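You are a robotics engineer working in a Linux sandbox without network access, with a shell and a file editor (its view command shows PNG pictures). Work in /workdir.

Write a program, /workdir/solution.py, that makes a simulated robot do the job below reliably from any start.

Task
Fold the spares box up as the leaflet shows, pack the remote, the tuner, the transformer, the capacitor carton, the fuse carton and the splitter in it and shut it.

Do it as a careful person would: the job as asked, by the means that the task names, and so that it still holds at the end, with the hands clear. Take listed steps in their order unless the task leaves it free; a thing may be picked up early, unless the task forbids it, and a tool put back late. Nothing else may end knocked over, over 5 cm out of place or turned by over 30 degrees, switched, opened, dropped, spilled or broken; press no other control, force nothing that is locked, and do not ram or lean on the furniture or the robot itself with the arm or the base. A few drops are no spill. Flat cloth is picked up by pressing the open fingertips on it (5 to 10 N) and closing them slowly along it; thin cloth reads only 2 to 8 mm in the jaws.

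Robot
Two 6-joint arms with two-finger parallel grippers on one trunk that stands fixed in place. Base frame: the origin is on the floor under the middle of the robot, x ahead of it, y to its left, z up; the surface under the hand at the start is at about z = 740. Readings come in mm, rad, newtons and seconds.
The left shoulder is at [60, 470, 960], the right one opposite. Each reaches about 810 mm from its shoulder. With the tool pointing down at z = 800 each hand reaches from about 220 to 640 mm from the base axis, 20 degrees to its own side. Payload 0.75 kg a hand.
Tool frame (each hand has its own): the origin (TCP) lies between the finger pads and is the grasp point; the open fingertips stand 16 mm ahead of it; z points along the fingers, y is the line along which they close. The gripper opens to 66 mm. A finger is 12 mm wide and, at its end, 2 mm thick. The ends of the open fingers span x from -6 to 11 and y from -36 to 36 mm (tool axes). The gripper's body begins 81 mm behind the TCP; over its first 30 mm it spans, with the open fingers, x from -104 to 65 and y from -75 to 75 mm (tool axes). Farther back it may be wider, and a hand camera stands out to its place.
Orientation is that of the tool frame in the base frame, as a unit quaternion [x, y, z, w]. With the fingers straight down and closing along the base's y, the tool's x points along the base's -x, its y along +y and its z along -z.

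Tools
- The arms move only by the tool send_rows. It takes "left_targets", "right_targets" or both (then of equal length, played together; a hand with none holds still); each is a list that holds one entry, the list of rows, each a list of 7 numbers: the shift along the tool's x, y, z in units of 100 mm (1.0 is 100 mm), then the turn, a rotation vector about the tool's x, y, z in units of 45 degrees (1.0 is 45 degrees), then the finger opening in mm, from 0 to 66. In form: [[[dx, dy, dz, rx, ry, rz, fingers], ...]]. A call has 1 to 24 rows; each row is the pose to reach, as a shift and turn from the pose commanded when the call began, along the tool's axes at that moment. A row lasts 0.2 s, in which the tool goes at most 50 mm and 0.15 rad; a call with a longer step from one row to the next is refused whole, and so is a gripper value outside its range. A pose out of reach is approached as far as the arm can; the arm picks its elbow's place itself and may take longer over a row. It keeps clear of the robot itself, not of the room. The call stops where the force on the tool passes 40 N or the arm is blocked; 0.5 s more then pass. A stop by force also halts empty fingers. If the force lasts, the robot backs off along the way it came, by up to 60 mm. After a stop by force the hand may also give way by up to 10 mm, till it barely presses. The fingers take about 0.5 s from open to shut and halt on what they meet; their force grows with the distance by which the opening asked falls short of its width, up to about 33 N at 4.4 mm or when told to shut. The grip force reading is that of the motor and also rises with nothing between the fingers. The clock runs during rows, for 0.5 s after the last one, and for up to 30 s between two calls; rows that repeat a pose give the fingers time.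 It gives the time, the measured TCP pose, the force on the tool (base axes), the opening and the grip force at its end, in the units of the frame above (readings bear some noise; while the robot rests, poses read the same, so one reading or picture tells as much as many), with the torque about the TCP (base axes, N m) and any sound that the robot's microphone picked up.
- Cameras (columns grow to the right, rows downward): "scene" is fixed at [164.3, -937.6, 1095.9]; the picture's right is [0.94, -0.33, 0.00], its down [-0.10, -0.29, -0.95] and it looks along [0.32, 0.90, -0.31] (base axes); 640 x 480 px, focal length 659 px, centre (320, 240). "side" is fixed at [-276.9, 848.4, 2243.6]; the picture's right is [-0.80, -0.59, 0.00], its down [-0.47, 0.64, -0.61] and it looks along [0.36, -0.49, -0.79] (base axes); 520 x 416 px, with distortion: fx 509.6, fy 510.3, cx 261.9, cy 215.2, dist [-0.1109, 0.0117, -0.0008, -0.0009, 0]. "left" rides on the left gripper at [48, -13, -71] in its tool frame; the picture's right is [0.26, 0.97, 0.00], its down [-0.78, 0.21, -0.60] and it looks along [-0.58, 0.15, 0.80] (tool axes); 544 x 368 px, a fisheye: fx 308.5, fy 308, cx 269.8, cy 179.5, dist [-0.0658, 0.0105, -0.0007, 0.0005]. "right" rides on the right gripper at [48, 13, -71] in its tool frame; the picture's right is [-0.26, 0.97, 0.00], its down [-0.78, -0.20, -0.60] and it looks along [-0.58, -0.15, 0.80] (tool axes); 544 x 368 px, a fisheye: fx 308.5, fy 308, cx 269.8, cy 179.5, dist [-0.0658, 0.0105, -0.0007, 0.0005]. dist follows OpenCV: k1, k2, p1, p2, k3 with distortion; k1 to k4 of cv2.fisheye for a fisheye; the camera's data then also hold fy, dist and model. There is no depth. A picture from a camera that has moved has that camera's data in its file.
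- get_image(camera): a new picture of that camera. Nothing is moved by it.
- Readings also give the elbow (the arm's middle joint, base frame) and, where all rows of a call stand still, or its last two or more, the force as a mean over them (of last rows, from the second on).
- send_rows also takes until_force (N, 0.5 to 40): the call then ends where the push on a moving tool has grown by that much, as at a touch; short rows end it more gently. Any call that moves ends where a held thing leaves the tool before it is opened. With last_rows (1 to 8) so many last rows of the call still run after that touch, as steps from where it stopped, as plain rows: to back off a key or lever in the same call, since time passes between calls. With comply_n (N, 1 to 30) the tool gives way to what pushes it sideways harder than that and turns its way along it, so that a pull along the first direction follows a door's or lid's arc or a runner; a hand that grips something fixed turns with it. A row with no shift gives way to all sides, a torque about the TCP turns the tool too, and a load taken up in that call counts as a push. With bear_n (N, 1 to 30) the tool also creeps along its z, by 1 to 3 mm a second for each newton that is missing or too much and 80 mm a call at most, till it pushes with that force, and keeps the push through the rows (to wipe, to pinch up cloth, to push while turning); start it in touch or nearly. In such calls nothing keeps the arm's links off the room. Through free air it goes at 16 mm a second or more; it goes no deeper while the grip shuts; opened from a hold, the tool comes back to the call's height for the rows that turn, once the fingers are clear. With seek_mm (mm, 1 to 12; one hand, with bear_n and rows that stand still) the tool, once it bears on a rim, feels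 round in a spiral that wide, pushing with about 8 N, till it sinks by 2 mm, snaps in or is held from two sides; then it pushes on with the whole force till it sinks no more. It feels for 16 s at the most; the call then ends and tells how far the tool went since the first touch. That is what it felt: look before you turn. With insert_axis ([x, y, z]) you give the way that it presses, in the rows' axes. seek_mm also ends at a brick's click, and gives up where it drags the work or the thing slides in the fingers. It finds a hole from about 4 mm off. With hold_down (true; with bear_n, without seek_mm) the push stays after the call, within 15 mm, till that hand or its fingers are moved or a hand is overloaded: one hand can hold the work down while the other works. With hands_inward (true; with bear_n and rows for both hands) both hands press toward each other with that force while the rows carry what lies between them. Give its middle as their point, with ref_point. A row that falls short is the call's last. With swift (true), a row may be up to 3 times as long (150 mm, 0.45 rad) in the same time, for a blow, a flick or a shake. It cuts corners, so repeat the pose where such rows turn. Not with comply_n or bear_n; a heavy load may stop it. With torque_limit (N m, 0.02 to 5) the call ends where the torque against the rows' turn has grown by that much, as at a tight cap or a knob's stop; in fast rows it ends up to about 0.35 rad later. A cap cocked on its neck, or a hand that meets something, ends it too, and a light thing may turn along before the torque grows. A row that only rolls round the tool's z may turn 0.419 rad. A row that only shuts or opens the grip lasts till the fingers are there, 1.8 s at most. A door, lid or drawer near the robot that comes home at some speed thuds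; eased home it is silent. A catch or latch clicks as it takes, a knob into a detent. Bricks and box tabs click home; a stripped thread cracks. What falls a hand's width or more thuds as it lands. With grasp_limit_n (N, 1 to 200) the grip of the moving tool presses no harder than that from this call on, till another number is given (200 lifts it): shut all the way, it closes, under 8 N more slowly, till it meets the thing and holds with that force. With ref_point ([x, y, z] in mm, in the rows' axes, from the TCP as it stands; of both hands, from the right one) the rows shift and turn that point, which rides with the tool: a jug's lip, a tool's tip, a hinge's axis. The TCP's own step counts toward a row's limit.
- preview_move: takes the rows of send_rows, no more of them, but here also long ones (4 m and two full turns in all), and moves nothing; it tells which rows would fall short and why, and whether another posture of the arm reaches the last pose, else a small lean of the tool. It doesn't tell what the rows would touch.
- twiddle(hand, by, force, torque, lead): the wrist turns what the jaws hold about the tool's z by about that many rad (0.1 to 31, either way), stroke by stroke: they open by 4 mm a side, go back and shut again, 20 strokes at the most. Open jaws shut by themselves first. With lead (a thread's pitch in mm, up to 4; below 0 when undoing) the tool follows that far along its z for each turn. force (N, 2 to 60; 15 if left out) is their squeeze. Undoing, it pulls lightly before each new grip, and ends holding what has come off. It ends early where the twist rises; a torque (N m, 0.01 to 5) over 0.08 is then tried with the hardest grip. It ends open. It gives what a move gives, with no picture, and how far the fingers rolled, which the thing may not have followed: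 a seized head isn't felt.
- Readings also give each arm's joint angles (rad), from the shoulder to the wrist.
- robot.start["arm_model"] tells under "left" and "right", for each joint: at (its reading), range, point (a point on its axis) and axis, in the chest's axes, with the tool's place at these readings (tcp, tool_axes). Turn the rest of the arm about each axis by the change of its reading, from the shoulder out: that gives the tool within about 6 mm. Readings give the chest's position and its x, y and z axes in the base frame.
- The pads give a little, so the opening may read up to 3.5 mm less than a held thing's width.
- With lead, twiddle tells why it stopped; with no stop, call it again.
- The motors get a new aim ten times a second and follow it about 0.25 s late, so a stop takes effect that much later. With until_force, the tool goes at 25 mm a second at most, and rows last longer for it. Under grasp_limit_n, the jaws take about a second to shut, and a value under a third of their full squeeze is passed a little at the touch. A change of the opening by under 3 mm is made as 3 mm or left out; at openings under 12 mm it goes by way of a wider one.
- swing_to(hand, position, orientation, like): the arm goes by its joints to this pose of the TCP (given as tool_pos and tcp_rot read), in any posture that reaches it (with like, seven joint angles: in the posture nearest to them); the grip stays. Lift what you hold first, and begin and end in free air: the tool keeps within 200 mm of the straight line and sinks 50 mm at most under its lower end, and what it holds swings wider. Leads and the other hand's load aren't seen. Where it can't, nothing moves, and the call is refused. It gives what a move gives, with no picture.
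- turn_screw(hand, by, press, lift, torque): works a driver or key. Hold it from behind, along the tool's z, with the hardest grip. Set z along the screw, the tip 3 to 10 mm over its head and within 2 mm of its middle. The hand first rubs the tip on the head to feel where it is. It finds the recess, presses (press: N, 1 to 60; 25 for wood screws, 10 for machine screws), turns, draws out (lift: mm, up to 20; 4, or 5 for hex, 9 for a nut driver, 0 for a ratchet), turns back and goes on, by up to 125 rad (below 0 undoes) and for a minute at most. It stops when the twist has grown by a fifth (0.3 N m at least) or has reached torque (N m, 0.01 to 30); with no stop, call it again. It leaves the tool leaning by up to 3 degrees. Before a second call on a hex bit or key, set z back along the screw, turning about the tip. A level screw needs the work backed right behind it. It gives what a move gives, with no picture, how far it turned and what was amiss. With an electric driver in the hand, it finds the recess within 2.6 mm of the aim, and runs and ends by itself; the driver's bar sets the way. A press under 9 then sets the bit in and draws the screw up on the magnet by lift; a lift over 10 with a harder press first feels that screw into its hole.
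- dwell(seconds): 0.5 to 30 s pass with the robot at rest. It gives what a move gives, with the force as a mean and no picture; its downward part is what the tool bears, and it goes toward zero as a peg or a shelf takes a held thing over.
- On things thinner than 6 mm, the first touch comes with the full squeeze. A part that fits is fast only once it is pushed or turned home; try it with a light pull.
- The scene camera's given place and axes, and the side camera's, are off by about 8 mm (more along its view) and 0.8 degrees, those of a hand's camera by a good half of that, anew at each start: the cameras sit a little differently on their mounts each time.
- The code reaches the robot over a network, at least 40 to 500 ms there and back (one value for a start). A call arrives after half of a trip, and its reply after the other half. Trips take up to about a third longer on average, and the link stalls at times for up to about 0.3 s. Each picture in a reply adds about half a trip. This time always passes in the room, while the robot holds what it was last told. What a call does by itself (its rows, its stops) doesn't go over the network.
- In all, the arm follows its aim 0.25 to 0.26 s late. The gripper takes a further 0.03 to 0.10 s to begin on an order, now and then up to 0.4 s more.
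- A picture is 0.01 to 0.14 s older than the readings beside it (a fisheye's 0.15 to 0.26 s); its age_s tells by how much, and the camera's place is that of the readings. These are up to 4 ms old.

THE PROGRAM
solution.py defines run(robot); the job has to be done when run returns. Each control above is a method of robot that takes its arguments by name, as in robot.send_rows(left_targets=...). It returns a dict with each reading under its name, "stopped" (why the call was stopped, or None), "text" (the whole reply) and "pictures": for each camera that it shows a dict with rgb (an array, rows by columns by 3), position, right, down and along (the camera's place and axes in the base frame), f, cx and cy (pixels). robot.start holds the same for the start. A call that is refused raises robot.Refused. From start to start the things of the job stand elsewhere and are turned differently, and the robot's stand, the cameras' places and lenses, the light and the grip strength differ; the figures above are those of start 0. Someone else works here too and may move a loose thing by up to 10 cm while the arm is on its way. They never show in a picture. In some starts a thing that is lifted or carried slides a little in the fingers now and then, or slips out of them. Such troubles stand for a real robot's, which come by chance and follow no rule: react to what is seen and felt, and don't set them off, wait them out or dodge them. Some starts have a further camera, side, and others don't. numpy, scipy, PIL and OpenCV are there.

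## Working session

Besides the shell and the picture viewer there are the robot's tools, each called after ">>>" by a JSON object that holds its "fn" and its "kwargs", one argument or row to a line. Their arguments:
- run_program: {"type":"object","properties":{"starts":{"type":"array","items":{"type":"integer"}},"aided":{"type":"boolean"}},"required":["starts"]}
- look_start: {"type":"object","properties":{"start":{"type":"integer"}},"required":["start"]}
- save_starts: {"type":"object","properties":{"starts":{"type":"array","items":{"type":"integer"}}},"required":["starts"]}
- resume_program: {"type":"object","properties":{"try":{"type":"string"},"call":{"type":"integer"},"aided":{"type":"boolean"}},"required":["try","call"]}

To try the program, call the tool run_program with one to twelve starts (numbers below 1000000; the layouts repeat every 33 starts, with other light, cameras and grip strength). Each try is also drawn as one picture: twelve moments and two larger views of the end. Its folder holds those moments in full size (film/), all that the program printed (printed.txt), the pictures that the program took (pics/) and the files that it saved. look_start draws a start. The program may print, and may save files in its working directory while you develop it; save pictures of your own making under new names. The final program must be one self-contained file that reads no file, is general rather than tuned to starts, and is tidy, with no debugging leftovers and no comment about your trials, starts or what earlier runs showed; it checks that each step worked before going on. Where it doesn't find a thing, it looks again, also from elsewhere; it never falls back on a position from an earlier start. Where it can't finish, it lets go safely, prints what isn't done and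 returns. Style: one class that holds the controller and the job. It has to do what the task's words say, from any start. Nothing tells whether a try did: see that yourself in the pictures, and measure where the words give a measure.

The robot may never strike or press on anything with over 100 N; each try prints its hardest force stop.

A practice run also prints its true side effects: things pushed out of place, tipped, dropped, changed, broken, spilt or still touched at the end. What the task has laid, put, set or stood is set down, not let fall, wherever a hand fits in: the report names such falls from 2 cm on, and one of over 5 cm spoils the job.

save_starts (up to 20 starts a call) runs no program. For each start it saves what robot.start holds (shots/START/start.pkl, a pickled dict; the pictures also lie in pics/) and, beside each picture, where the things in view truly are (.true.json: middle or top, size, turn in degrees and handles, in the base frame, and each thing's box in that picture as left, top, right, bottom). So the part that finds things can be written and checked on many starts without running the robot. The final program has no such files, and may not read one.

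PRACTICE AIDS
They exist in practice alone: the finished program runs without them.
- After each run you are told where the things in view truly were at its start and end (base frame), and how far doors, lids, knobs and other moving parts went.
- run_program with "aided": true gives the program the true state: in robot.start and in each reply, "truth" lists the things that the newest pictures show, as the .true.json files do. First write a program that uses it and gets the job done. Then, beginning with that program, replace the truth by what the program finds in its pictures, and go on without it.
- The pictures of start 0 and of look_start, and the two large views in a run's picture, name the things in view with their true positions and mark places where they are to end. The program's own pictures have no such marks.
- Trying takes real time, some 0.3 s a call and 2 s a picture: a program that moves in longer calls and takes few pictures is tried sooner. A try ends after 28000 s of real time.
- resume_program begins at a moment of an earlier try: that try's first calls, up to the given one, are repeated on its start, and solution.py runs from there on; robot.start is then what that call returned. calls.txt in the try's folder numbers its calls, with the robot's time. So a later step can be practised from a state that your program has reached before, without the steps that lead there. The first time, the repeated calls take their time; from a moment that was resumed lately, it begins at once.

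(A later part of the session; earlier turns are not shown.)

```bash
cd /workdir && ls && cat build && wc -l src/*.py && cat src/a_head.py src/b_motion.py
```

```text
__pycache__
build
cal0.py
cal1.pkl
cal1.py
cal2.py
cal3.pkl
cal3.py
cal4.py
cam.py
cams.pkl
col.py
collect44.py
crop.py
dP.npy
dP4.npy
design.py
dev.py
dev2.py
dry.py
dry2.py
dryrun.py
fing.py
fit0.py
job.py
kin.py
kp0.py
lag0.py
lag1.py
lag2.py
lag3.py
lay.py
leaf.py
leaf2.py
lf
lg
load.py
load45.py
mask_left.npy
mask_right.npy
mont.py
ops.py
ops2.py
ov.py
parts.py
pics
plat.py
qerr.py
reach.py
reach2.py
runs
shots
solution.py
src
st
st2
start0
t_cal.py
t_col.py
t_it.py
t_map.py
t_map2.py
t_plan.py
t_spot.py
t_spot2.py
top.py
v
wrap.py
#!/bin/bash
cd /workdir; cat src/[a-z]_*.py > job.py
  256 src/a_head.py
  128 src/b_motion.py
  120 src/c_vision.py
   56 src/d_map.py
   85 src/e_work.py
  129 src/f_tray.py
  106 src/g_lid.py
  146 src/h_spares.py
   45 src/z_run.py
 1071 total
"""Folds the spares box from its flat blank, packs the six spares in it and shuts it.

Lengths are in mm, forces in N, joint angles in rad and all other angles in degrees. The box frame has its origin on
the mat under the middle of the base, X across the box (away from the robot) and Y toward the lid.
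"""
from collections import namedtuple

import cv2
import numpy as np
from scipy.spatial.transform import Rotation

X, Y, Z = np.eye(3)
TABLE = 740.0
SIDE = {'left': 1, 'right': -1}
OTHER = {'left': 'right', 'right': 'left'}


# ---------------------------------------------------------------- vectors and turns

def sin(angle):
    return np.sin(np.radians(angle))


def cos(angle):
    return np.cos(np.radians(angle))


def unit(v):
    return v / (np.linalg.norm(v, axis=-1, keepdims=True) + 1e-12)


def turned(rotvec):
    return cv2.Rodrigues(np.asarray(rotvec, float))[0]


def rot(axis, angle):
    return turned(axis * np.radians(angle))


def rotvec(matrix):
    return Rotation.from_matrix(matrix).as_rotvec()


def axes(z, y):
    """Tool axes with the fingers along z, closing along y."""
    z = unit(z)
    y = unit(y - z * (y @ z))
    return np.c_[np.cross(y, z), y, z]


def down(hand, heading=0, inward=0, ahead=0):
    """Tool axes with the fingers down. The camera looks ahead at heading 0 and toward the other arm at 90; the
    fingers lean toward the other arm by inward and away from the robot by ahead."""
    return rot(Y, -ahead) @ rot(X, -SIDE[hand] * inward) @ rot(Z, -SIDE[hand] * heading) @ rot(Y, 180)


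# ---------------------------------------------------------------- arms

UPPER_ARM, FOREARM, HAND, CRANK = np.hypot(300, 60), 300.0, 199.6, np.arctan2(60, 300)
JOINT_LOW = np.array([-3.05, -1.81, 0.25, -3.05, -1.83, -3.05])
JOINT_HIGH = np.array([3.05, 1.22, 3.1, 3.05, 2.19, 3.05])
STIFFNESS = np.array([92, 300, 190, 55, 100, 15]) * 1e3
# Expected errors of an arm: joint zeros, shift and tilt of its foot, shift and tilt of its camera.
ARM_SPREAD = np.repeat([0.02, 0.01, 0.01, 0.05, 0.05, 0.05, 6, 0.006, 3, 0.005], [1] * 6 + [3] * 4)
TIP, TIP_OUTER, TIP_INNER = (4.4, 0, 16), (9.3, 0, 16), (-0.5, 0, 16)
FINGER = np.array([(x, y, 16 - u) for u in range(61) for x in (-0.5 - 0.21 * u, 9.3 + 0.35 * u)
                   for y in (33 + 0.09 * u, 35.1 + 0.42 * u)])

# A waypoint: the tool point `at` is at p with axes R and the given opening, and pushes with `push`.
Way = namedtuple('Way', 'p R grip push at', defaults=(66, np.zeros(3), np.zeros(3)))


def way(p, R, grip, push=(0, 0, 0), at=TIP):
    return Way(np.array(p, float), R, grip, np.array(push, float), np.array(at, float))


def raised(waypoint, height):
    return waypoint._replace(p=waypoint.p + height * Z, push=np.zeros(3))


def pin(hand, x, y, force, inward=30, ahead=0):
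    """The shut fingertips pressing on flat card."""
    return way((x, y, CARD), down(hand, 90, inward, ahead), 0, -force * Z, TIP_OUTER)


def jaw(R, sx, x=TIP_OUTER[0]):
    """The inside of the open fingertip that stands toward sx along X."""
    return np.array([x, 33 * np.sign(R[0, 1] * sx), 16])


def shoulder(hand):
    return np.array([60, 470 * SIDE[hand], 960.0])


def forward(hand, q):
    """Place and axes of the tool, and a point on and the direction of each joint's axis."""
    s = -SIDE[hand]
    swing = turned(Z * s * q[0])
    fore = swing @ turned(Y * (q[1] + q[2]))
    twist = fore @ turned(Z * s * q[3])
    R = twist @ turned(Y * q[4]) @ turned(Z * s * q[5])
    elbow = shoulder(hand) + swing @ turned(Y * (q[1] + CRANK))[:, 2] * UPPER_ARM
    wrist = elbow + fore[:, 2] * FOREARM
    pivots = np.array([shoulder(hand)] * 2 + [elbow] + [wrist] * 3)
    return wrist + R[:, 2] * HAND, R, pivots, np.array(
        [s * Z, swing[:, 1], swing[:, 1], s * fore[:, 2], twist[:, 1], s * R[:, 2]])


def inverse(hand, p, R):
    """Joint angles for a tool pose, or None where it is out of reach."""
    s = -SIDE[hand]
    w = p - R[:, 2] * HAND - shoulder(hand)
    bend = (w @ w - UPPER_ARM ** 2 - FOREARM ** 2) / (2 * UPPER_ARM * FOREARM)
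    if abs(bend) > 1:
        return None
    swing, bend = np.arctan2(w[1], w[0]), np.arccos(bend)
    lift = np.arctan2(np.hypot(*w[:2]), w[2]) - np.arctan2(FOREARM * np.sin(bend), UPPER_ARM + FOREARM * np.cos(bend))
    M = (turned(Z * swing) @ turned(Y * (lift + bend))).T @ R
    q = np.array([s * swing, lift - CRANK, bend + CRANK, s * np.arctan2(M[1, 2], M[0, 2]),
                  np.arccos(np.clip(M[2, 2], -1, 1)), s * np.arctan2(M[2, 1], -M[2, 0])])
    return q if (q > JOINT_LOW).all() and (q < JOINT_HIGH).all() else None


def lead(hand, q, sense, push):
    """How far the joints' aims must lead q against gravity, friction (in the sense of motion) and a push."""
    p, _, pivots, directions = forward(hand, q)
    upper, fore, tool = np.diff([*pivots[1:4], p], axis=0) @ np.cross(directions[1], Z) / 300
    load1, load2 = upper + 0.65 * fore + 0.2 * tool, fore + 0.3 * tool
    sag = np.array([0, 18.8 * load1, 5.5 * load2, 0, 8.6 * tool, 0])
    friction = np.array([4.0, 2.6 + 8.0 * abs(load1), 4.0 + 3.8 * abs(load2), 2.6, 1.2, 5.0])
    return (friction * sense - sag) / 1e3 + np.cross(directions, p - pivots) @ push / STIFFNESS


def true_pose(hand, q, errors):
    p, R = forward(hand, q + errors[:6])[:2]
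    tilt = turned(errors[9:12])
    return shoulder(hand) + errors[6:9] + tilt @ (p - shoulder(hand)), tilt @ R


def project(view, points, eye, R):
    """Pixels of points in a hand's fisheye camera."""
    local = (points - eye) @ R
    radius = np.hypot(local[..., 0], local[..., 1]) + 1e-9
    t = np.arctan2(radius, local[..., 2])
    scale = t * np.polyval([*view.lens['dist'][::-1], 1], np.minimum(t * t, 2)) / radius
    return local[..., :2] * scale[..., None] * [view.lens['f'], view.lens['fy']] + [view.lens['cx'], view.lens['cy']]


def pick(image, pixels, smooth=False):
    """Values of an image at pixels, 0 outside it."""
    grid = np.float32(pixels if pixels.ndim == 3 else pixels[None])
    values = cv2.remap(image, grid, None, cv2.INTER_LINEAR if smooth else cv2.INTER_NEAREST)
    return values if pixels.ndim == 3 else values[0]


def grid(xs, ys):
    """Points on the mat, x along the rows and y along the columns."""
    return np.stack(np.meshgrid(xs, ys, [TABLE], indexing='ij'), -1)[:, :, 0]


def within(points, x, y, turn, length, width):
    """Whether points lie over a rectangle."""
    return (abs(((points - [x, y, 0]) @ rot(Z, turn))[..., :2]) <= [length / 2, width / 2]).all(-1)


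# A picture with the joint angles it was taken at, its redness, blueness and brightness relative to the mat's, an
# image in which card stands out against mat, and what each pixel shows.
View = namedtuple('View', 'hand q lens rgb tint edge kind')
UNSEEN, MAT, CARDBOARD, THING = range(4)
MAT_TINT, GREY = np.array([-0.21, -0.11, 4.8]), np.array([0.19, 0.1, 0])
CELL = 4
BENCH = grid(np.arange(100, 760, CELL), np.arange(-760, 700, CELL))

# The spares in the order of packing: size of the body, redness, blueness and brightness, and place in the box.
Spare = namedtuple('Spare', 'length width height colour place')
SPARES = {'remote': Spare(130, 42, 18, (-0.1, 0.2, -0.45), (0, 57)),
          'tuner': Spare(54, 38, 17, (0, -0.1, 0.15), (66, 1)),
          'transformer': Spare(40, 34, 30, (0.1, -0.65, -0.12), (-72, 1)),
          'capacitor carton': Spare(55, 36, 30, (-0.55, 0.55, 0), (-8, 1)),
          'fuse carton': Spare(50, 30, 22, (0.8, -0.05, 0.12), (-35, -45)),
          'splitter': Spare(52, 26, 20, (-0.62, -0.35, 0.05), (35, -45))}


# ---------------------------------------------------------------- the box

CARD = 2.6
NAME = {-1: 'near', 1: 'far'}


def mirrored(corners):
    return corners + [(-x, y) for x, y in corners[::-1]]


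def panels():
    """Each panel of the flat blank: parent, direction away from its hinge, the hinge's distance and the outline."""
    table = {
        'base': (None, Y, 0, mirrored([(116.5, -91.6), (116.5, 91.6)])),
        'front wall': ('base', -Y, 91.6, mirrored([(117.5, -91.6), (117.5, -139.7)])),
        'wall top': ('front wall', -Y, 139.7, mirrored([(114.2, -139.7), (114, -146.3)])),
        'inner wall': ('wall top', -Y, 146.3, mirrored(
            [(114, -146.3), (111.2, -191.2), (82.3, -191.2), (80.7, -194.2), (49, -194.2), (47.3, -191.2)])),
        'back wall': ('base', Y, 91.6, mirrored([(116.8, 91.6), (116.8, 139.6)])),
        'lid': ('back wall', Y, 139.6, mirrored([(112.5, 139.6), (112.5, 312.5)])),
        'flap': ('lid', Y, 312.5, mirrored([(107.7, 312.5), (96.3, 352.3)]))}
    for sx, name in NAME.items():
        for part, parent, away, hinge, corners in (
                ('side', 'base', sx * X, 116.5, [(116.5, -88.3), (164.5, -88.3), (164.5, 88.3), (116.5, 88.3)]),
                ('front ear', name + ' side', -Y, 88.3,
                 [(120, -88.3), (120, -147.2), (152.7, -147.2), (162.7, -127.3), (162.7, -88.3)]),
                ('back ear', name + ' side', Y, 88.3,
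                 [(119.5, 88.3), (119.5, 144.2), (153, 144.2), (162.7, 124.3), (162.7, 88.3)]),
                ('wing', 'lid', sx * X, 112, [(112.5, 145.7), (119, 147.3), (128.3, 152.7), (136.3, 161.7),
                                              (144.7, 175), (152.3, 190), (152.3, 290.3), (112.5, 306)])):
            table[f'{name} {part}'] = (parent, away, hinge, [(sx * x, y) for x, y in corners])
    return table


def rim_points():
    """Points round all panels of the flat blank: place, outward normal, panel, and whether clear of a corner."""
    rows = []
    for panel, (*_, corners) in enumerate(PANELS.values()):
        corners = np.c_[corners, np.full(len(corners), CARD / 2)]
        sense = np.sign(cv2.contourArea(np.float32(corners[:, :2]), True))
        for a, b in zip(corners, np.roll(corners, -1, 0)):
            for k, p in enumerate(np.linspace(a, b, int(np.linalg.norm(b - a) / 5) + 1, endpoint=False)):
                rows.append((p, sense * np.cross(unit(b - a), Z), panel, k > 0))
    return map(np.array, zip(*rows))


PANELS = panels()
RIM, RIM_NORMAL, RIM_PANEL, RIM_PLAIN = rim_points()
# The state: both arms' errors, the box's x, y and turn, and the angle of each hinge.
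ARM = {'left': slice(0, 18), 'right': slice(18, 36)}
POSE = slice(36, 39)
HINGE = {name: 39 + k for k, name in enumerate(list(PANELS)[1:])}
STATE_SIZE = 39 + len(HINGE)


def lid_frame(wall, lid):
    """The lid's hinge, its direction away from that and its inward normal, at these angles of back wall and lid."""
    return np.array([0, 91.6 + 48 * cos(wall), CARD / 2 + 48 * sin(wall)]), *rot(X, wall + lid).T[1:]


def folded_rim(state):
    """The rim's points in the base frame, with their outward normals and their panels' normals."""
    x, y, turn = state[POSE]
    frames = {'base': (rot(Z, turn), np.array([x, y, TABLE]))}
    for name, index in HINGE.items():
        parent, away, distance, _ = PANELS[name]
        R, origin = frames[parent]
        hinge, fold = away * distance + Z * CARD / 2, rot(np.cross(away, Z), state[index])
        frames[name] = R @ fold, origin + R @ (hinge - fold @ hinge)
    R, origin = (np.array(column)[RIM_PANEL] for column in zip(*frames.values()))
    return np.einsum('nij,nj->ni', R, RIM) + origin, np.einsum('nij,nj->ni', R, RIM_NORMAL), R[:, :, 2]


# Looks for the first survey: x, distance from the middle, z, and heading, inward and ahead as in down().
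SURVEY = [(330, 200, 1000, 0, 10, -10), (310, 150, 930, -30, 40, 0), (490, 470, 1010, -75, 35, 15),
          (430, 460, 1050, -15, 15, -15), (280, 500, 1010, 50, -20, -15), (490, 490, 1040, 115, -20, 0),
          (400, 210, 920, 165, -15, 20), (450, -10, 900, 105, 40, -5), (310, 130, 890, 20, -5, -5)]


class Job:
    """The controller of both arms, what they have seen, and the job."""

    def __init__(self, robot):
        self.robot = robot
        self.state = np.zeros(STATE_SIZE)
        self.state[POSE] = 390, -100, 0
        self.read(robot.start)
        self.aim, self.command, self.sense, self.mount, self.fingers = {}, {}, {}, {}, {}
        for hand in SIDE:
            p, R = self.reading[hand]
            lens = robot.start['pictures'][hand]
            self.mount[hand] = (R.T @ (lens['position'] - p),
                                turned(rotvec(R.T @ np.c_[lens['right'], lens['down'], lens['along']])))
            self.sense[hand] = np.zeros(6)
            self.command[hand] = p + [2, 0, 9], down(hand)
            self.aim[hand] = Way(p, R)

    # ------------------------------------------------------------ moving

    def read(self, reply):
        self.reply = reply
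        self.joints = {hand: np.delete(reply[hand + '_joint angles'], 2) for hand in SIDE}
        self.reading = {hand: (np.array(reply[hand + '_tool_pos']),
                               Rotation.from_quat(reply[hand + '_tcp_rot']).as_matrix()) for hand in SIDE}

    def wait(self, seconds):
        self.read(self.robot.dwell(seconds=seconds))

    def pose(self, hand):
        return true_pose(hand, self.joints[hand], self.state[ARM[hand]])

    def solve(self, hand, way):
        """Joint readings at which the hand truly is at the waypoint, or None where it is out of reach."""
        errors = self.state[ARM[hand]]
        tilt = turned(errors[9:12]).T
        p = shoulder(hand) + tilt @ (way.p - way.R @ way.at - shoulder(hand) - errors[6:9])
        q = inverse(hand, p, tilt @ way.R)
        return None if q is None else q - errors[:6]

    def joints_for(self, hand, way):
        q = self.solve(hand, way)
        if q is None:
            raise RuntimeError(f'the {hand} hand cannot reach {way.p.round()}')
        return q

    def samples(self, paths, speed, turn):
        """The waypoints of both hands, cut into steps of one row: for each row, hand -> waypoint."""
        rows = [{hand: self.aim[hand] for hand in paths}]
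        for i in range(max(map(len, paths.values()))):
            legs = {}
            for hand, path in paths.items():
                a, b = rows[-1][hand], path[min(i, len(path) - 1)]
                legs[hand] = a._replace(p=a.p + a.R @ np.subtract(b.at, a.at)), b, rotvec(a.R.T @ b.R)
            count = max(max(np.linalg.norm(b.p - a.p) / speed, np.degrees(np.linalg.norm(spin)) / turn)
                        for a, b, spin in legs.values())
            for u in np.linspace(0, 1, int(count) + 2)[1:]:
                rows.append({hand: b._replace(p=a.p + (b.p - a.p) * u, R=a.R @ turned(spin * u),
                                              push=a.push + (b.push - a.push) * u)
                             for hand, (a, b, spin) in legs.items()})
        return rows[1:]

    def commands(self, rows):
        """For each row, hand -> pose to command, waypoint and the joints' lead; too long steps are split."""
        last = {hand: (self.command[hand], self.joints_for(hand, self.aim[hand])) for hand in rows[0]}
        for row in rows:
            legs = {}
            for hand, way in row.items():
                (p0, R0), q0 = last[hand]
                q = self.joints_for(hand, way)
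                self.sense[hand] = np.clip(self.sense[hand] + (q - q0) / 0.001, -1, 1)
                ahead = lead(hand, q, self.sense[hand], way.push)
                p, R = forward(hand, q + ahead)[:2]
                legs[hand], last[hand] = (p0, R0, p - p0, rotvec(R0.T @ R), ahead), ((p, R), q)
            count = max(max(np.linalg.norm(leg[2]) / 48, np.linalg.norm(leg[3]) / 0.145) for leg in legs.values())
            for u in np.linspace(0, 1, int(count) + 2)[1:]:
                yield {hand: ((p0 + shift * u, R0 @ turned(spin * u)), row[hand], ahead)
                       for hand, (p0, R0, shift, spin, ahead) in legs.items()}

    def move(self, paths, speed=25, turn=6.5, hold=0, trim=False):
        """Plays hand -> waypoint(s) together at up to speed and turn per row, then stays for hold rows.
        With trim the hands end in free air, and what they are off by is made up for from then on."""
        paths = {hand: path if isinstance(path, list) else [path] for hand, path in paths.items()}
        rows = self.samples(paths, speed, turn)
        rows = list(self.commands(rows + rows[-1:] * hold))
        for first in range(0, len(rows), 24):
            batch, targets = rows[first:first + 24], {}
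            for hand in paths:
                p0, R0 = self.command[hand]
                targets[hand + '_targets'] = [[
                    np.r_[R0.T @ (p - p0) / 100, rotvec(R0.T @ R) / (np.pi / 4), way.grip].tolist()
                    for (p, R), way, _ in (row[hand] for row in batch)]]
            self.read(self.robot.send_rows(**targets))
            for hand in paths:
                self.command[hand], self.aim[hand], ahead = batch[-1][hand]
                if self.reply['stopped'] or any(key.startswith(hand + ' hand out of reach') for key in self.reply):
                    self.command[hand] = self.reading[hand]
                    self.aim[hand] = Way(*self.pose(hand), self.aim[hand].grip)
                elif trim and first + 24 >= len(rows):
                    self.command[hand] = forward(hand, self.joints[hand] + ahead)[:2]
            if self.reply['stopped']:
                raise RuntimeError(self.reply['stopped'])

    def travel(self, goals, speed=42, **options):
        """Goes through free air: the tool on a straight line, turning as it does when the joints go straight."""
        ends = {hand: [self.joints_for(hand, way) for way in (self.aim[hand], goal)] for hand, goal in goals.items()}
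        shares = np.linspace(0, 1, int(max(abs(b - a).max() for a, b in ends.values()) / 0.12) + 2)[1:-1]
        paths = {}
        for hand, (a, b) in ends.items():
            errors, paths[hand] = self.state[ARM[hand]], []
            first, last = true_pose(hand, a, errors)[0], true_pose(hand, b, errors)[0]
            for u in shares:
                swung = Way(*true_pose(hand, a + (b - a) * u, errors), goals[hand].grip)
                straight = swung._replace(p=first + (last - first) * u)
                q = self.solve(hand, straight)
                paths[hand].append(straight if q is not None and q[4] > 0.25 else swung)
            paths[hand].append(goals[hand])
        self.move(paths, speed, 8, **options)

    def rest(self, *hands):
        self.travel({hand: Way(np.array([330, 400 * SIDE[hand], 1030.0]), down(hand, 20)) for hand in hands})
```

```bash
cd /workdir && cat src/c_vision.py src/d_map.py
```

```text
    # ------------------------------------------------------------ seeing the box

    def snap(self, hand):
        return self.robot.get_image(camera=hand)['pictures'][hand]

    def view(self, hand, q, picture):
        """Sorts a picture's pixels by their colour relative to the mat's."""
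        rgb = cv2.GaussianBlur(np.float32(picture['rgb']), (0, 0), 0.7)
        red, green, blue = cv2.split(np.log(cv2.GaussianBlur(rgb, (0, 0), 0.7) + 8))
        tint = np.dstack([red - green, blue - green, (red + green + blue) / 3])
        greenish = (np.linalg.norm(tint[..., :2] - MAT_TINT[:2], axis=2) < 0.12) & (rgb[..., 1] > 60)
        tint -= np.median(tint[greenish], axis=0) if greenish.sum() > 500 else MAT_TINT
        kind = np.full(tint.shape[:2], THING, np.uint8)
        kind[(np.linalg.norm(tint[..., :2], axis=2) < 0.11) & (rgb[..., 1] > 25)] = MAT
        kind[(tint[..., 0] > 0.14) & (tint[..., 0] < 0.55) & (tint[..., 1] < -0.04) & (tint[..., 1] > -0.35)
             & (rgb[..., 0] > 45)] = CARDBOARD
        kind[self.fingers[hand]] = UNSEEN
        return View(hand, q, picture, rgb, tint, rgb[..., 0] - 0.6 * rgb[..., 1], kind)

    def camera(self, view, state=None):
        errors = (self.state if state is None else state)[ARM[view.hand]]
        p, R = true_pose(view.hand, view.q, errors)
        place, mount = self.mount[view.hand]
        return p + R @ (place + errors[12:15]), R @ turned(errors[15:]) @ mount

    def outline(self, view):
        """The rim's points that should stand out against the mat: index, offset to the face in sight, pixel and
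        outward direction in the picture."""
        camera = self.camera(view)
        middle, outward, normal = folded_rim(self.state)
        face = np.sign(((camera[0] - middle) * normal).sum(1))[:, None] * CARD / 2
        points = middle + face * normal
        pixels = project(view, points, *camera)
        along = unit(project(view, points + np.cross(outward, normal), *camera) - pixels)
        across = project(view, points + outward, *camera) - pixels
        across = unit(across - along * (across * along).sum(1, keepdims=True))
        covered = np.zeros_like(view.kind)
        for panel in range(len(PANELS)):
            cv2.fillPoly(covered, [np.int32(pixels[RIM_PANEL == panel] * 4)], 1, shift=2)
        index = np.flatnonzero(RIM_PLAIN & (pick(view.kind, pixels) != UNSEEN) & (pick(covered, pixels - 3 * across) > 0)
                               & (pick(covered, pixels + 2 * across) + pick(covered, pixels + 4 * across) == 0))
        return index, face[index], pixels[index], across[index]

    def edges(self, view, reach):
        """As outline(), with the pixels moved by up to reach to where card meets mat in the picture."""
        index, face, pixels, across = self.outline(view)
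        if not len(index):
            return index, face, pixels, across
        steps = np.arange(-reach - 4, reach + 4.1, 0.5)
        scan = pixels[:, None] + across[:, None] * steps[:, None]
        edge, kind = pick(view.edge, scan, smooth=True), pick(view.kind, scan)
        drop = (edge[:, 7:-9] - edge[:, 9:-7]) * (kind[:, 3:-13] == CARDBOARD) * (kind[:, 16:] == MAT)
        best = drop[:, 1:-1].argmax(1)
        a, b, c = (drop[np.arange(len(index)), best + k] for k in range(3))
        good = (b > 4) & (np.minimum(a, c) > 0) & (b >= np.maximum(a, c))
        offset = steps[best + 9] + 0.25 * (a - c) / np.minimum(a - 2 * b + c, -1e-6)
        return index[good], face[good], (pixels + across * offset[:, None])[good], across[good]

    def misses(self, state, views, found):
        middle, _, normal = folded_rim(state)
        return np.concatenate([
            ((project(view, middle[index] + face * normal[index], *self.camera(view, state)) - pixels) * across).sum(1)
            for view, (index, face, pixels, across) in zip(views, found)])

    def fit(self, views, spread, reaches):
        """Adjusts the state, each entry within about its spread, till the box's outline lies on the pictures' edges.
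        Gives the share of the outline that is found in its place."""
        prior, free = self.state.copy(), np.flatnonzero(spread)
        for reach in reaches:
            found = [self.edges(view, reach) for view in views]
            for _ in range(2):
                miss = self.misses(self.state, views, found)
                slopes = np.array([self.misses(self.state + step, views, found) - miss
                                   for step in np.diag(spread)[free] / 1e3]) * 1e3
                weighted = slopes / (1 + (4 * miss / reach) ** 2) / (reach / 2) ** 2
                self.state[free] -= spread[free] * np.linalg.solve(
                    weighted @ slopes.T + np.eye(len(free)), weighted @ miss + (self.state - prior)[free] / spread[free])
        return (abs(miss) < 1.5).sum() / (1 + sum(len(self.outline(view)[0]) for view in views))

    def search(self, views, width, turn):
        """Moves the box's model, by up to width and turn, to where it has most card inside and mat outside."""
        middle, outward, _ = (column[RIM_PLAIN][::6] for column in folded_rim(self.state))
        origin, shifts = np.r_[self.state[POSE][:2], 0], np.arange(-width, width + 1, 10)
        shifts = np.stack(np.meshgrid(shifts, shifts, [0]), -1).reshape(-1, 1, 3)
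        turns = np.arange(-turn, turn + 1, 4)
        scores = np.zeros((len(turns), len(shifts)))
        for view in views:
            evidence = np.float32(view.kind == CARDBOARD) - (view.kind == MAT)
            for score, angle in zip(scores, turns):
                for sign in (1, -1):
                    points = (middle - sign * 10 * outward - origin) @ rot(Z, angle).T + origin + shifts
                    score += sign * pick(evidence, project(view, points, *self.camera(view))).sum(1)
        i, k = np.unravel_index(scores.argmax(), scores.shape)
        self.state[POSE] += *shifts[k, 0, :2], turns[i]

    def survey(self):
        """Looks at the mat from all round with each hand."""
        views = []
        self.rest(*SIDE)
        for hand in SIDE:
            shots = []
            for x, y, z, *lean in SURVEY:
                self.travel({hand: Way(np.array([x, y * SIDE[hand], z], float), down(hand, *lean))}, hold=1)
                self.wait(0.5)
                shots.append((self.joints[hand], self.snap(hand)))
            self.rest(hand)
            dark = np.percentile([picture['rgb'].max(2) for _, picture in shots], 70, axis=0) < 75
            self.fingers[hand] = cv2.dilate(np.uint8(dark), np.ones((9, 9))) > 0
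            views += [self.view(hand, *shot) for shot in shots]
        return views

    def calibrate(self, views):
        """Finds the flat blank and, from its outline, the errors of both arms and their cameras."""
        spread = np.r_[ARM_SPREAD, ARM_SPREAD, 50, 50, 15, np.zeros(len(HINGE))]
        self.search(views[::len(SURVEY)], 200, 48)
        share = self.fit(views, spread, (60, 40, 25, 15, 8, 5, 3, 3))
        for hand in SIDE:
            self.aim[hand] = Way(*true_pose(hand, inverse(hand, *self.aim[hand][:2]), self.state[ARM[hand]]))
        return share


    # ------------------------------------------------------------ seeing the bench and the spares

    def seen(self, views, points):
        """For each point, the shares of the views that show mat and a thing there, and its mean tint."""
        kinds, tint = [], 0
        for view in views:
            pixels = project(view, points, *self.camera(view))
            kinds.append(pick(view.kind, pixels))
            tint += pick(view.tint, pixels) * (kinds[-1] != UNSEEN)[..., None]
        count = np.maximum((np.array(kinds) != UNSEEN).sum(0), 1)
        return *((np.array(kinds) == kind).sum(0) / count for kind in (MAT, THING)), tint / count[..., None]

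    def chart(self, views):
        """Finds the mat's borders and the leaflet, and from them how high things may stand all over the bench."""
        mat, thing, _ = self.seen(views, BENCH)
        x, y = BENCH[..., 0], BENCH[..., 1]
        mat = cv2.morphologyEx(np.uint8(mat > 0.6), cv2.MORPH_OPEN, np.ones((7, 7))) > 0
        self.near, self.right, self.left = x[mat].min(), y[mat].min(), y[mat].max()
        self.free = (x > max(self.near, 185)) & (x < 720) & (y > self.right) & (y < self.left)
        outlines = cv2.findContours(np.uint8((thing > 0.8) & (x > 480) & (y > self.right + 40) & (y < self.left - 40)),
                                    cv2.RETR_EXTERNAL, cv2.CHAIN_APPROX_SIMPLE)[0]
        leaflet = cv2.fillConvexPoly(np.uint8(x * 0), cv2.convexHull(max(outlines, key=cv2.contourArea)), 1) > 0
        self.free &= cv2.dilate(np.uint8(leaflet), np.ones((5, 5))) == 0
        self.foot = np.where(leaflet, x, np.inf).min(0)
        heights = np.max([(x - self.foot) * 1.75, 93 * (x < 188), 92 * (y < self.right - 40),
                          np.maximum(115, (x - 520) * 1.75) * (y > self.left + 50)], axis=0)
        self.obstacles = (BENCH + heights[..., None] * Z)[::2, ::2][(heights[::2, ::2] > 0) & (heights[::2, ::2] < 280)]

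    def spot(self, name, views, points):
        """Where among a grid of points a spare lies, as x, y and the direction of its length, or None."""
        spare, step = SPARES[name], points[1, 0, 0] - points[0, 0, 0]
        _, low, _ = self.seen(views, points + 3 * Z)
        _, high, tint = self.seen(views, points + (spare.height - 3) * Z)
        free = self.charted(self.free, points)
        solid = cv2.morphologyEx(np.float32(np.minimum(low, high)) ** 2 * free, cv2.MORPH_CLOSE,
                                 np.ones((int(6 / step) * 2 + 1,) * 2))
        sums = cv2.GaussianBlur(np.float32(np.dstack([tint * solid[..., None], solid])), (0, 0), 11 / step) + 1e-3
        colour = sums[..., :3] / sums[..., 3:] - GREY
        colour[..., :2] /= np.linalg.norm(colour[..., :2], axis=2, keepdims=True) + 0.1
        likeness = np.minimum(2.5 * sums[..., 3], 1) - np.linalg.norm(colour - spare.colour, axis=2)
        solid += 0.4 * (1 - free)
        seed = points.reshape(-1, 3)[likeness.argmax()]
        nearby = np.linalg.norm(points - seed, axis=2) < spare.length / 2 + 12
        offsets, fits = grid(*[np.arange(-72, 73, step)] * 2), []
        for turn in range(-90, 90, 3):
            inside = within(offsets, 0, 0, turn, spare.length, spare.width)
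            around = within(offsets, 0, 0, turn, spare.length + 12, spare.width + 12) & ~inside
            score = cv2.filter2D(solid, -1, inside / inside.sum() - around / around.sum())[nearby]
            fits.append((score.max(), *points[nearby][score.argmax(), :2], turn))
        return np.array(max(fits)[1:]) if likeness.max() > 0.45 and max(fits)[0] > 0.25 else None

    @staticmethod
    def charted(chart, points):
        """The entries of a chart of the bench under points."""
        return pick(np.float32(chart), (points - BENCH[0, 0])[..., 1::-1] / CELL)
```

```bash
cd /workdir && cat src/e_work.py src/f_tray.py src/g_lid.py
```

```text
    # ------------------------------------------------------------ working on the box

    def angle(self, panel):
        return self.state[HINGE[panel]]

    def based(self, waypoint):
        """A waypoint of the box frame in the base frame."""
        x, y, turn = self.state[POSE]
        R = rot(Z, turn)
        return waypoint._replace(p=R @ waypoint.p + [x, y, TABLE], R=R @ waypoint.R, push=R @ waypoint.push)

    def tip(self, hand):
        p, R = self.pose(hand)
        return p + R @ self.aim[hand].at

    def work(self, paths, speed=25, **options):
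        """As move(), in the box frame."""
        self.move({hand: list(map(self.based, path if isinstance(path, list) else [path]))
                   for hand, path in paths.items()}, speed, **options)

    def land(self, ways):
        """Comes down on waypoints from above."""
        self.travel({hand: self.based(raised(w, max(90 - w.p[2], 50))) for hand, w in ways.items()})
        self.work({hand: raised(w, 13) for hand, w in ways.items()}, trim=True)
        self.work(ways, 5)

    def lift(self, *hands):
        self.move({hand: raised(self.aim[hand], max(TABLE + 90 - self.aim[hand].p[2], 10)) for hand in hands})

    def look(self, expected=()):
        """Measures the box's place and hinges from above; expected gives the angles of the hinges just worked on."""
        self.travel({hand: self.based(way((0, 190 * SIDE[hand], 225), down(hand, 90, 8), 66)) for hand in SIDE}, hold=1)
        self.wait(0.5)
        views = [self.view(hand, self.joints[hand], self.snap(hand)) for hand in SIDE]
        spread = np.r_[np.zeros(36), 10, 10, 4, np.full(len(HINGE), 2.0)]
        for panel in expected:
            self.state[HINGE[panel]], spread[HINGE[panel]] = expected[panel], 8
        return self.fit(views, spread, (25, 15, 8, 5, 3))

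    def drag(self, x, y):
        """Drags the flat box with two fingertips to x, y and square to the robot."""
        tips = {'left': pin('left', 0, 200, 7, 15), 'right': pin('right', 0, -40, 7, 15)}
        self.land(tips)
        paths = {hand: [] for hand in SIDE}
        for self.state[POSE] in np.linspace(self.state[POSE], (x, y, 0), 5)[1:]:
            for hand in SIDE:
                paths[hand].append(self.based(tips[hand]))
        self.move(paths, 8, 2)
        self.lift(*SIDE)
        self.look()

    def carry(self, x, y, turn):
        """Slides the tray by its front wall."""
        grasp = way((0, -88.3, 24), down('right'), 40)
        self.land({'right': grasp})
        self.work({'right': grasp._replace(grip=0)}, hold=3)
        path = []
        for self.state[POSE] in np.linspace(self.state[POSE], (x, y, turn), 5)[1:]:
            path.append(self.based(grasp._replace(grip=0)))
        self.move({'right': path}, 12, 3)
        self.work({'right': grasp}, hold=3)
        self.lift('right')
        self.look()

    def bend(self, hand, holder, path, groups, force, limit, slack=2.5):
        """Follows path(angle, force) through groups of angles, with a force that grows to limit while the finger
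        lags. The other hand pushes back on the box, and its drift tells how far the box has slid. Gives the force."""
        other = OTHER[hand]
        holder, offset = self.aim[other]._replace(push=self.based(holder).push), self.state[POSE][:2] - self.tip(other)[:2]
        for angles in groups:
            for attempt in range(4):
                ways = [self.based(path(angle, force)) for angle in angles[-1 if attempt else 0:]]
                self.move({hand: ways, other: [holder._replace(push=holder.push - w.push * [1, 1, 0]) for w in ways]}, 10)
                self.state[POSE][:2] = self.tip(other)[:2] + offset
                goal = self.based(path(angles[-1], 1))
                lag, spent = goal.push @ (goal.p - self.tip(hand)), force >= limit
                force = np.clip(force + 0.8 * lag / (goal.push ** 2 @ [2.2, 2.2, 0.67]), 0, limit)
                self.trace(angles[-1], lag, force)
                if lag < slack or spent:
                    break
        return force

    def trace(self, *a):
        pass

    # ------------------------------------------------------------ folding the tray

    def crease_first(self):
        """Gives the near side a first bend: it is held down while the blank is lifted by its far edge."""
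        hinge, R = np.array([-116.5, 0, CARD / 2]), down('right', 90, 35, -5)

        def edge(angle, squeeze=8, press=0, gap=0):
            tilt = rot(Y, -angle)
            return way(hinge + tilt @ [281 + gap, 0, -CARD / 2], rot(Y, -angle / 2) @ R, 66, tilt @ [-squeeze, 0, -press], jaw(R, 1))

        self.land({'left': pin('left', -137, 0, 18, 20, -10), 'right': edge(0, 0, 4, 6)})
        self.work({'right': [edge(0, 0, 4), edge(0, 8, 4)]}, 4)
        self.work({'right': [edge(angle) for angle in (0, 1, 3, 6, 12, 18, 24, 30, 36)]}, 35)
        self.wait(5)
        self.work({'right': [edge(angle) for angle in (30, 24, 18, 12, 8, 4)]}, 35)
        self.work({'right': edge(3, 0, gap=12)}, 8)
        self.lift(*SIDE)
        self.look({'near side': 12})

    def crease(self, panel, top):
        """Gives a flat panel a first bend: it is held down while the box is tilted by its near side."""
        _, away, distance, _ = PANELS[panel]
        hand = 'right' if away[1] > 0 else 'left'
        hinge, R = away * distance + Z * CARD / 2, down(hand, 90, 45 if away[1] else 38)

        def wall(angle, grip=0):
            tilt = rot(np.cross(away, Z), -angle)
            return way(hinge + tilt @ (np.array([-116.5 - 24 * cos(self.angle('near side')), 25 * SIDE[hand], 24]) - hinge), tilt @ R, grip)

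        self.land({hand: wall(0, 40), OTHER[hand]: pin(OTHER[hand], *(away * (distance + 20.5) + X * 20 * abs(away[1]))[:2], 18, 35)})
        self.work({hand: wall(0)}, hold=3)
        angles = np.linspace(0, top, 5)
        self.work({hand: list(map(wall, angles))}, 15)
        self.wait(4)
        self.lift(OTHER[hand])
        self.work({hand: list(map(wall, angles[::-1]))}, 15)
        self.work({hand: wall(0, 30)}, hold=2)
        self.lift(hand)
        self.look({panel: 14})

    def fold_side(self, sx):
        """Hooks a finger under a side and bends it far over, so that it springs back to upright."""
        hand, panel, y = 'right' if sx > 0 else 'left', NAME[sx] + ' side', -50 * sx
        R = down(hand, 90, *((35, -5) if sx > 0 else (20, -10)))

        def arc(angle, force=0):
            along, inward = np.array([[sx * cos(angle), 0, sin(angle)], [-sx * sin(angle), 0, cos(angle)]])
            p = np.array([sx * 116.5, y, CARD / 2]) - inward * CARD / 2
            if angle > 100:
                return way(p + 37 * along, R, 66, force * unit(inward - Z * np.interp(angle, [125, 145], [0, 1])), jaw(R, sx))
            p += 48 * along
            depth = min(np.interp(angle, [60, 100], [16, 11]), p[2])
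            return way(p - depth * np.array([0.18 if sx > 0 else 0.09, 0, 1]), R, 66,
                       force * unit(inward - along * np.interp(angle, [20, 70], [5, 0])), jaw(R, sx))

        holder, first = pin(OTHER[hand], 0, -1.3 * y, 24), self.angle(panel)
        self.land({hand: way((sx * (124 + 48 * cos(first)), y, 0), R, 66, at=jaw(R, sx)), OTHER[hand]: holder})
        force = self.bend(hand, holder, arc, [(first, first, first + 10, first + 20, max(first + 30, 40)), (55, 70), (85, 95), (108, 120), (135,)], 6, 12)
        self.bend(hand, holder, arc, [(150,)], force + 3, 22, 1)
        self.wait(8)
        self.work({hand: [arc(130), arc(110), arc(95), way((sx * 135, y, 45), R, 66, at=jaw(R, sx))],
                   OTHER[hand]: holder._replace(push=-15 * Z)}, 12)
        self.lift(*SIDE)
        self.look({panel: 88, f'{NAME[sx]} front ear': -18, f'{NAME[sx]} back ear': -18})

    def fold_ear(self, sx, sy):
        """Sweeps an ear far round into the tray, so that it springs back to square."""
        hand, panel = 'left' if sy > 0 else 'right', f"{NAME[sx]} {'back' if sy > 0 else 'front'} ear"
        hinge, top = np.array([sx * 116.5, sy * 88.3, 0]), 155 if sy > 0 else 150

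        def arc(angle, force=0, gap=0):
            R = down(hand, 90 - sx * max(angle, 0) / 4, 0)
            R = rot(Y, sx * np.interp(angle, [30, 130], [4, -4])) @ R @ rot(Y, -(np.interp(angle, [0, 90], [34, 20]) if sx > 0 else 15))
            at = jaw(R, sx, 0)
            along, outward = np.array([[-sx * sin(angle), sy * cos(angle), 0], [sx * cos(angle), sy * sin(angle), 0]])
            p = hinge + (44.5 - 1.5 * sy) * along + (14 + 9 * max(sin(angle), 0)) * Z
            finger = (FINGER * [1, np.sign(at[1]), 1] - at) @ R.T + p
            p += outward * (CARD / 2 + gap - ((finger - hinge) @ outward)[finger[:, 2] <= 40].min())
            return way(p, R, 66, -force * outward, at)

        holder, first = pin(OTHER[hand], -25 * sx, -70 * sy, 18), min(self.angle(panel) - 7, 60)
        self.land({hand: arc(first, gap=8), OTHER[hand]: holder})
        self.bend(hand, holder, arc, [(*np.arange(first, 45, 15), max(first, 45)), (60, 75, 90, 105), (120, 135), (top,)], 1.5, 4)
        self.wait(3)
        self.work({hand: [arc(top - 20), arc(top - 45), arc(top - 70), raised(arc(top - 70, gap=4), 60)]}, 12)
        self.lift(OTHER[hand])
        self.look({panel: 90})

    def square_sides(self):
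        """Pushes both sides upright."""
        def sides(x, force=0):
            R = {hand: down(hand, 90, 15, -5 * (hand == 'left')) for hand in SIDE}
            return {hand: way((-s * x, 30 * s, 30), R[hand], 66, (s * force, 0, 0), jaw(R[hand], -s)) for hand, s in SIDE.items()}

        self.land(sides(138))
        self.work(sides(116, 3), 6, hold=3)
        self.work(sides(135))
        self.lift(*SIDE)
        self.look({'near side': 89, 'far side': 89})

    def roll_front(self):
        """Raises the front wall and rolls its inner wall over the ears; then rocks that till its tabs click home."""
        def arc(wall, roll, grip, lean, radius, force, gap=0):
            top, along, outward = (rot(X, -angle) @ -Y for angle in (wall + min(0.8 * roll, 90), wall + roll, wall + roll - 90))
            p = [0, -91.6, CARD / 2] + rot(X, -wall) @ Y * -48.1 + 6.6 * top + radius * along + (CARD / 2 + gap) * outward
            return way(p, down('right', 0, lean), grip, -force * outward, (4.4, grip / 2 + 2.1 * (wall + roll < 180), 16))

        def over(roll, force):
            return arc(90, roll, np.interp(roll, [90, 120, 135, 150], [54, 46, 38, 29]), np.interp(roll, [90, 150], [25, 2]),
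                       np.interp(roll, [40, 150], [35, 30]), force)

        def pinch(lean, grip, z=11, y=-88.3):
            return way((0, y, z), down('right', 0, lean), grip)

        holder = pin('left', 0, 50, 24, 35)
        self.land({'left': holder, 'right': pinch(35, 0, 8, -208)})
        self.work({'right': [pinch(35, 0, 6, -181), *(arc(wall, 5, 0, 35, 33, 1, 4) for wall in (25, 40, 55, 70)),
                             *(arc(70 + 4 * i, 5 + i, 11 * i, 35 - 2 * i, 34, 1 + 0.6 * i, 2) for i in range(1, 6))]}, 12)
        self.bend('right', holder, over, [(15, 30), (45, 60), (75, 90), (105, 120), (135, 150)], 5, 14)
        self.work({'left': holder, 'right': [pinch(0, 22, 20, -85), pinch(0, 24, 10, -86)._replace(push=-3 * Z)]}, 4, hold=2)
        self.work({'right': pinch(0, 0)}, hold=3)
        for lean in (7, -7, 8, -8):
            self.work({'right': pinch(lean, 0)}, turn=2.3, hold=3)
            if 'click' in self.reply.get('heard', ''):
                break
        self.work({'right': pinch(0, 40)}, hold=3)
        self.lift(*SIDE)
        self.look({'front wall': 90, 'wall top': 80, 'inner wall': 100})

    # ------------------------------------------------------------ folding and shutting the lid

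    @staticmethod
    def under_lid(angle, radius, lean, force=0, gap=0):
        """The left fingertips on the lid's outside, with back wall and lid together raised by angle."""
        hinge, along, inward = lid_frame(min(angle, 90), max(angle - 90, 0))
        return way(hinge + radius * along - (CARD / 2 + gap) * inward, down('left', 90, lean), 0, force * inward, (0, 0, 16))

    def raise_lid(self):
        """Bends the back wall upright by the lid, and lets it spring back half way."""
        def arc(angle, radius, force=0, gap=0):
            return self.under_lid(angle, radius, np.interp(angle, [20, 60], [40, 55]), force, gap)

        hinge, along, _ = lid_frame(self.angle('back wall'), self.angle('lid'))
        _, y, z = hinge + 212 * along
        start = way((0, y + 20, max(z - 28, 8)), down('left', 90, 40), 0)
        self.land({'left': start, 'right': pin('right', 0, -10, 20)})
        self.work({'left': [start._replace(p=start.p - 34 * Y), arc(30, 198, gap=15), arc(45, 195, gap=4), arc(60, 190),
                            arc(75, 190), arc(90, 170, 1), arc(102, 160, 2)]}, 20)
        self.wait(10)
        self.work({'left': [arc(85, 175), arc(70, 190), arc(55, 195), arc(45, 200, gap=10), arc(45, 260, gap=20)]}, 20)
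        self.lift('right')
        self.look({'back wall': 41})

    def fold_by_grip(self, path, top, seconds):
        """Takes a panel at path(0, grip, distance), bends it to top, and lets go of it where it springs back to."""
        self.travel({'left': self.based(path(0, 50, 85))})
        self.work({'left': path(0, 50, 0)}, 15, trim=True)
        self.work({'left': path(0, 0, 0)}, hold=3)
        self.work({'left': [path(angle, 0, 0) for angle in np.linspace(0, top, 9)]})
        self.wait(seconds)
        self.work({'left': [path(angle, 0, 0) for angle in np.linspace(top, 0.58 * top, 4)]})
        self.work({'left': path(0.58 * top, 26, 0)}, hold=2)
        self.work({'left': path(0.58 * top, 26, 95)})

    def fold_wing(self, sx, slant=20):
        hinge, along, inward = lid_frame(self.angle('back wall'), self.angle('lid'))

        def corner(angle, grip, distance):
            outward = sx * X * cos(angle) + inward * sin(angle)
            return way(hinge + (136 + distance) * along + 112 * sx * X + (27 + distance / 8) * outward,
                       axes(-along * cos(slant) - outward * sin(slant), np.cross(along, sx * outward)), grip)

        self.land({'right': pin('right', 0, -10, 20)})
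        self.fold_by_grip(corner, 150, 6)
        self.lift('right')
        self.look({NAME[sx] + ' wing': 86})

    def fold_flap(self):
        hinge, along, inward = lid_frame(self.angle('back wall'), self.angle('lid'))

        def edge(angle, grip, distance):
            outward = along * cos(angle) + inward * sin(angle)
            return way(hinge + 172.9 * along + (14 + 0.7 * distance) * outward - 30 * X, axes(-outward, np.cross(outward, X)), grip)

        self.fold_by_grip(edge, 105, 4)
        self.look({'flap': 60})

    def shut(self):
        """Lowers the lid, squeezes its flap in behind the front wall and presses it home."""
        def push(angle, radius, force=0, gap=0):
            return self.under_lid(angle, radius, np.interp(angle, [100, 150], [58, 52]), force, gap)

        def corner(slope, flap, force=0, gap=0):
            """The right fingers astride the flap's hinge, with the lid at slope and the flap bent by flap."""
            hinge, along, inward = lid_frame(90, 90 - slope)
            hinge += 172.9 * along
            on_lid = hinge - np.interp(flap, [60, 100], [14, 24]) * along - inward * CARD / 2
            on_flap = hinge + rot(X, flap) @ (24 * along - inward * CARD / 2)
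            R = axes(np.cross(on_lid - on_flap, X), on_lid - on_flap)
            return way((on_lid + on_flap) / 2 - gap * R[:, 2], R, np.linalg.norm(on_lid - on_flap),
                       1.4 * inward * (force > 0) - force * along)

        def back(y=93, z=38, force=0):
            return way((0, y, z), down('left', 90, 35), 0, -force * Y, TIP_INNER)

        rest = self.angle('back wall') + self.angle('lid')
        self.travel({'left': self.based(push(rest, 260, gap=30))})
        self.work({'left': [push(rest, 160, gap=25), push(rest + 10, 158), push(65, 155), push(80, 152)]}, 12, trim=True)
        self.work({'left': [*(push(angle, np.interp(angle, [80, 150], [152, 135]), 1.5) for angle in (95, 110, 125, 135, 150)),
                            push(157, 90, 3)]}, 8)
        self.travel({'right': self.based(corner(19, 60, gap=40))})
        self.work({'right': corner(19, 60, gap=12)}, 6, trim=True)
        self.work({'right': corner(19, 64, 1)}, 5)
        self.work({'left': [push(157, 90, gap=25), back(70, 110), back(120, 70), back(110)]}, 20)
        self.work({'left': back(force=1)}, 5, trim=True)
        for slope, flap, force in ((19, 80, 4), (18.5, 95, 6), (18, 110, 8), (14, 110, 8), (10, 105, 7)):
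            self.work({'right': corner(slope, flap, force), 'left': back(force=force)}, 4, hold=2)
            self.peek()
        hinge, along, inward = lid_frame(90, 80.5)

        def top(grip, p=hinge + 149 * along - inward * CARD / 2, force=2):
            return way(p, down('right'), grip, -force * Z, (4.4, grip / 2, 16))

        grips = np.linspace(self.aim['right'].grip, 66, 5)
        self.work({'right': top(grips[0]), 'left': back(force=3)}, 4, turn=3.5)
        self.peek()
        self.work({'right': [*map(top, grips[1:]), top(66, (0, -60, 50.6), 8)]}, 3, hold=3)
        self.peek()
        self.work({'right': top(66, (0, -60, 62), 0), 'left': back(110)}, 3)
        self.lift(*SIDE)
        self.look({'back wall': 89, 'lid': 92, 'flap': 90})

    def peek(self):
        pass
```

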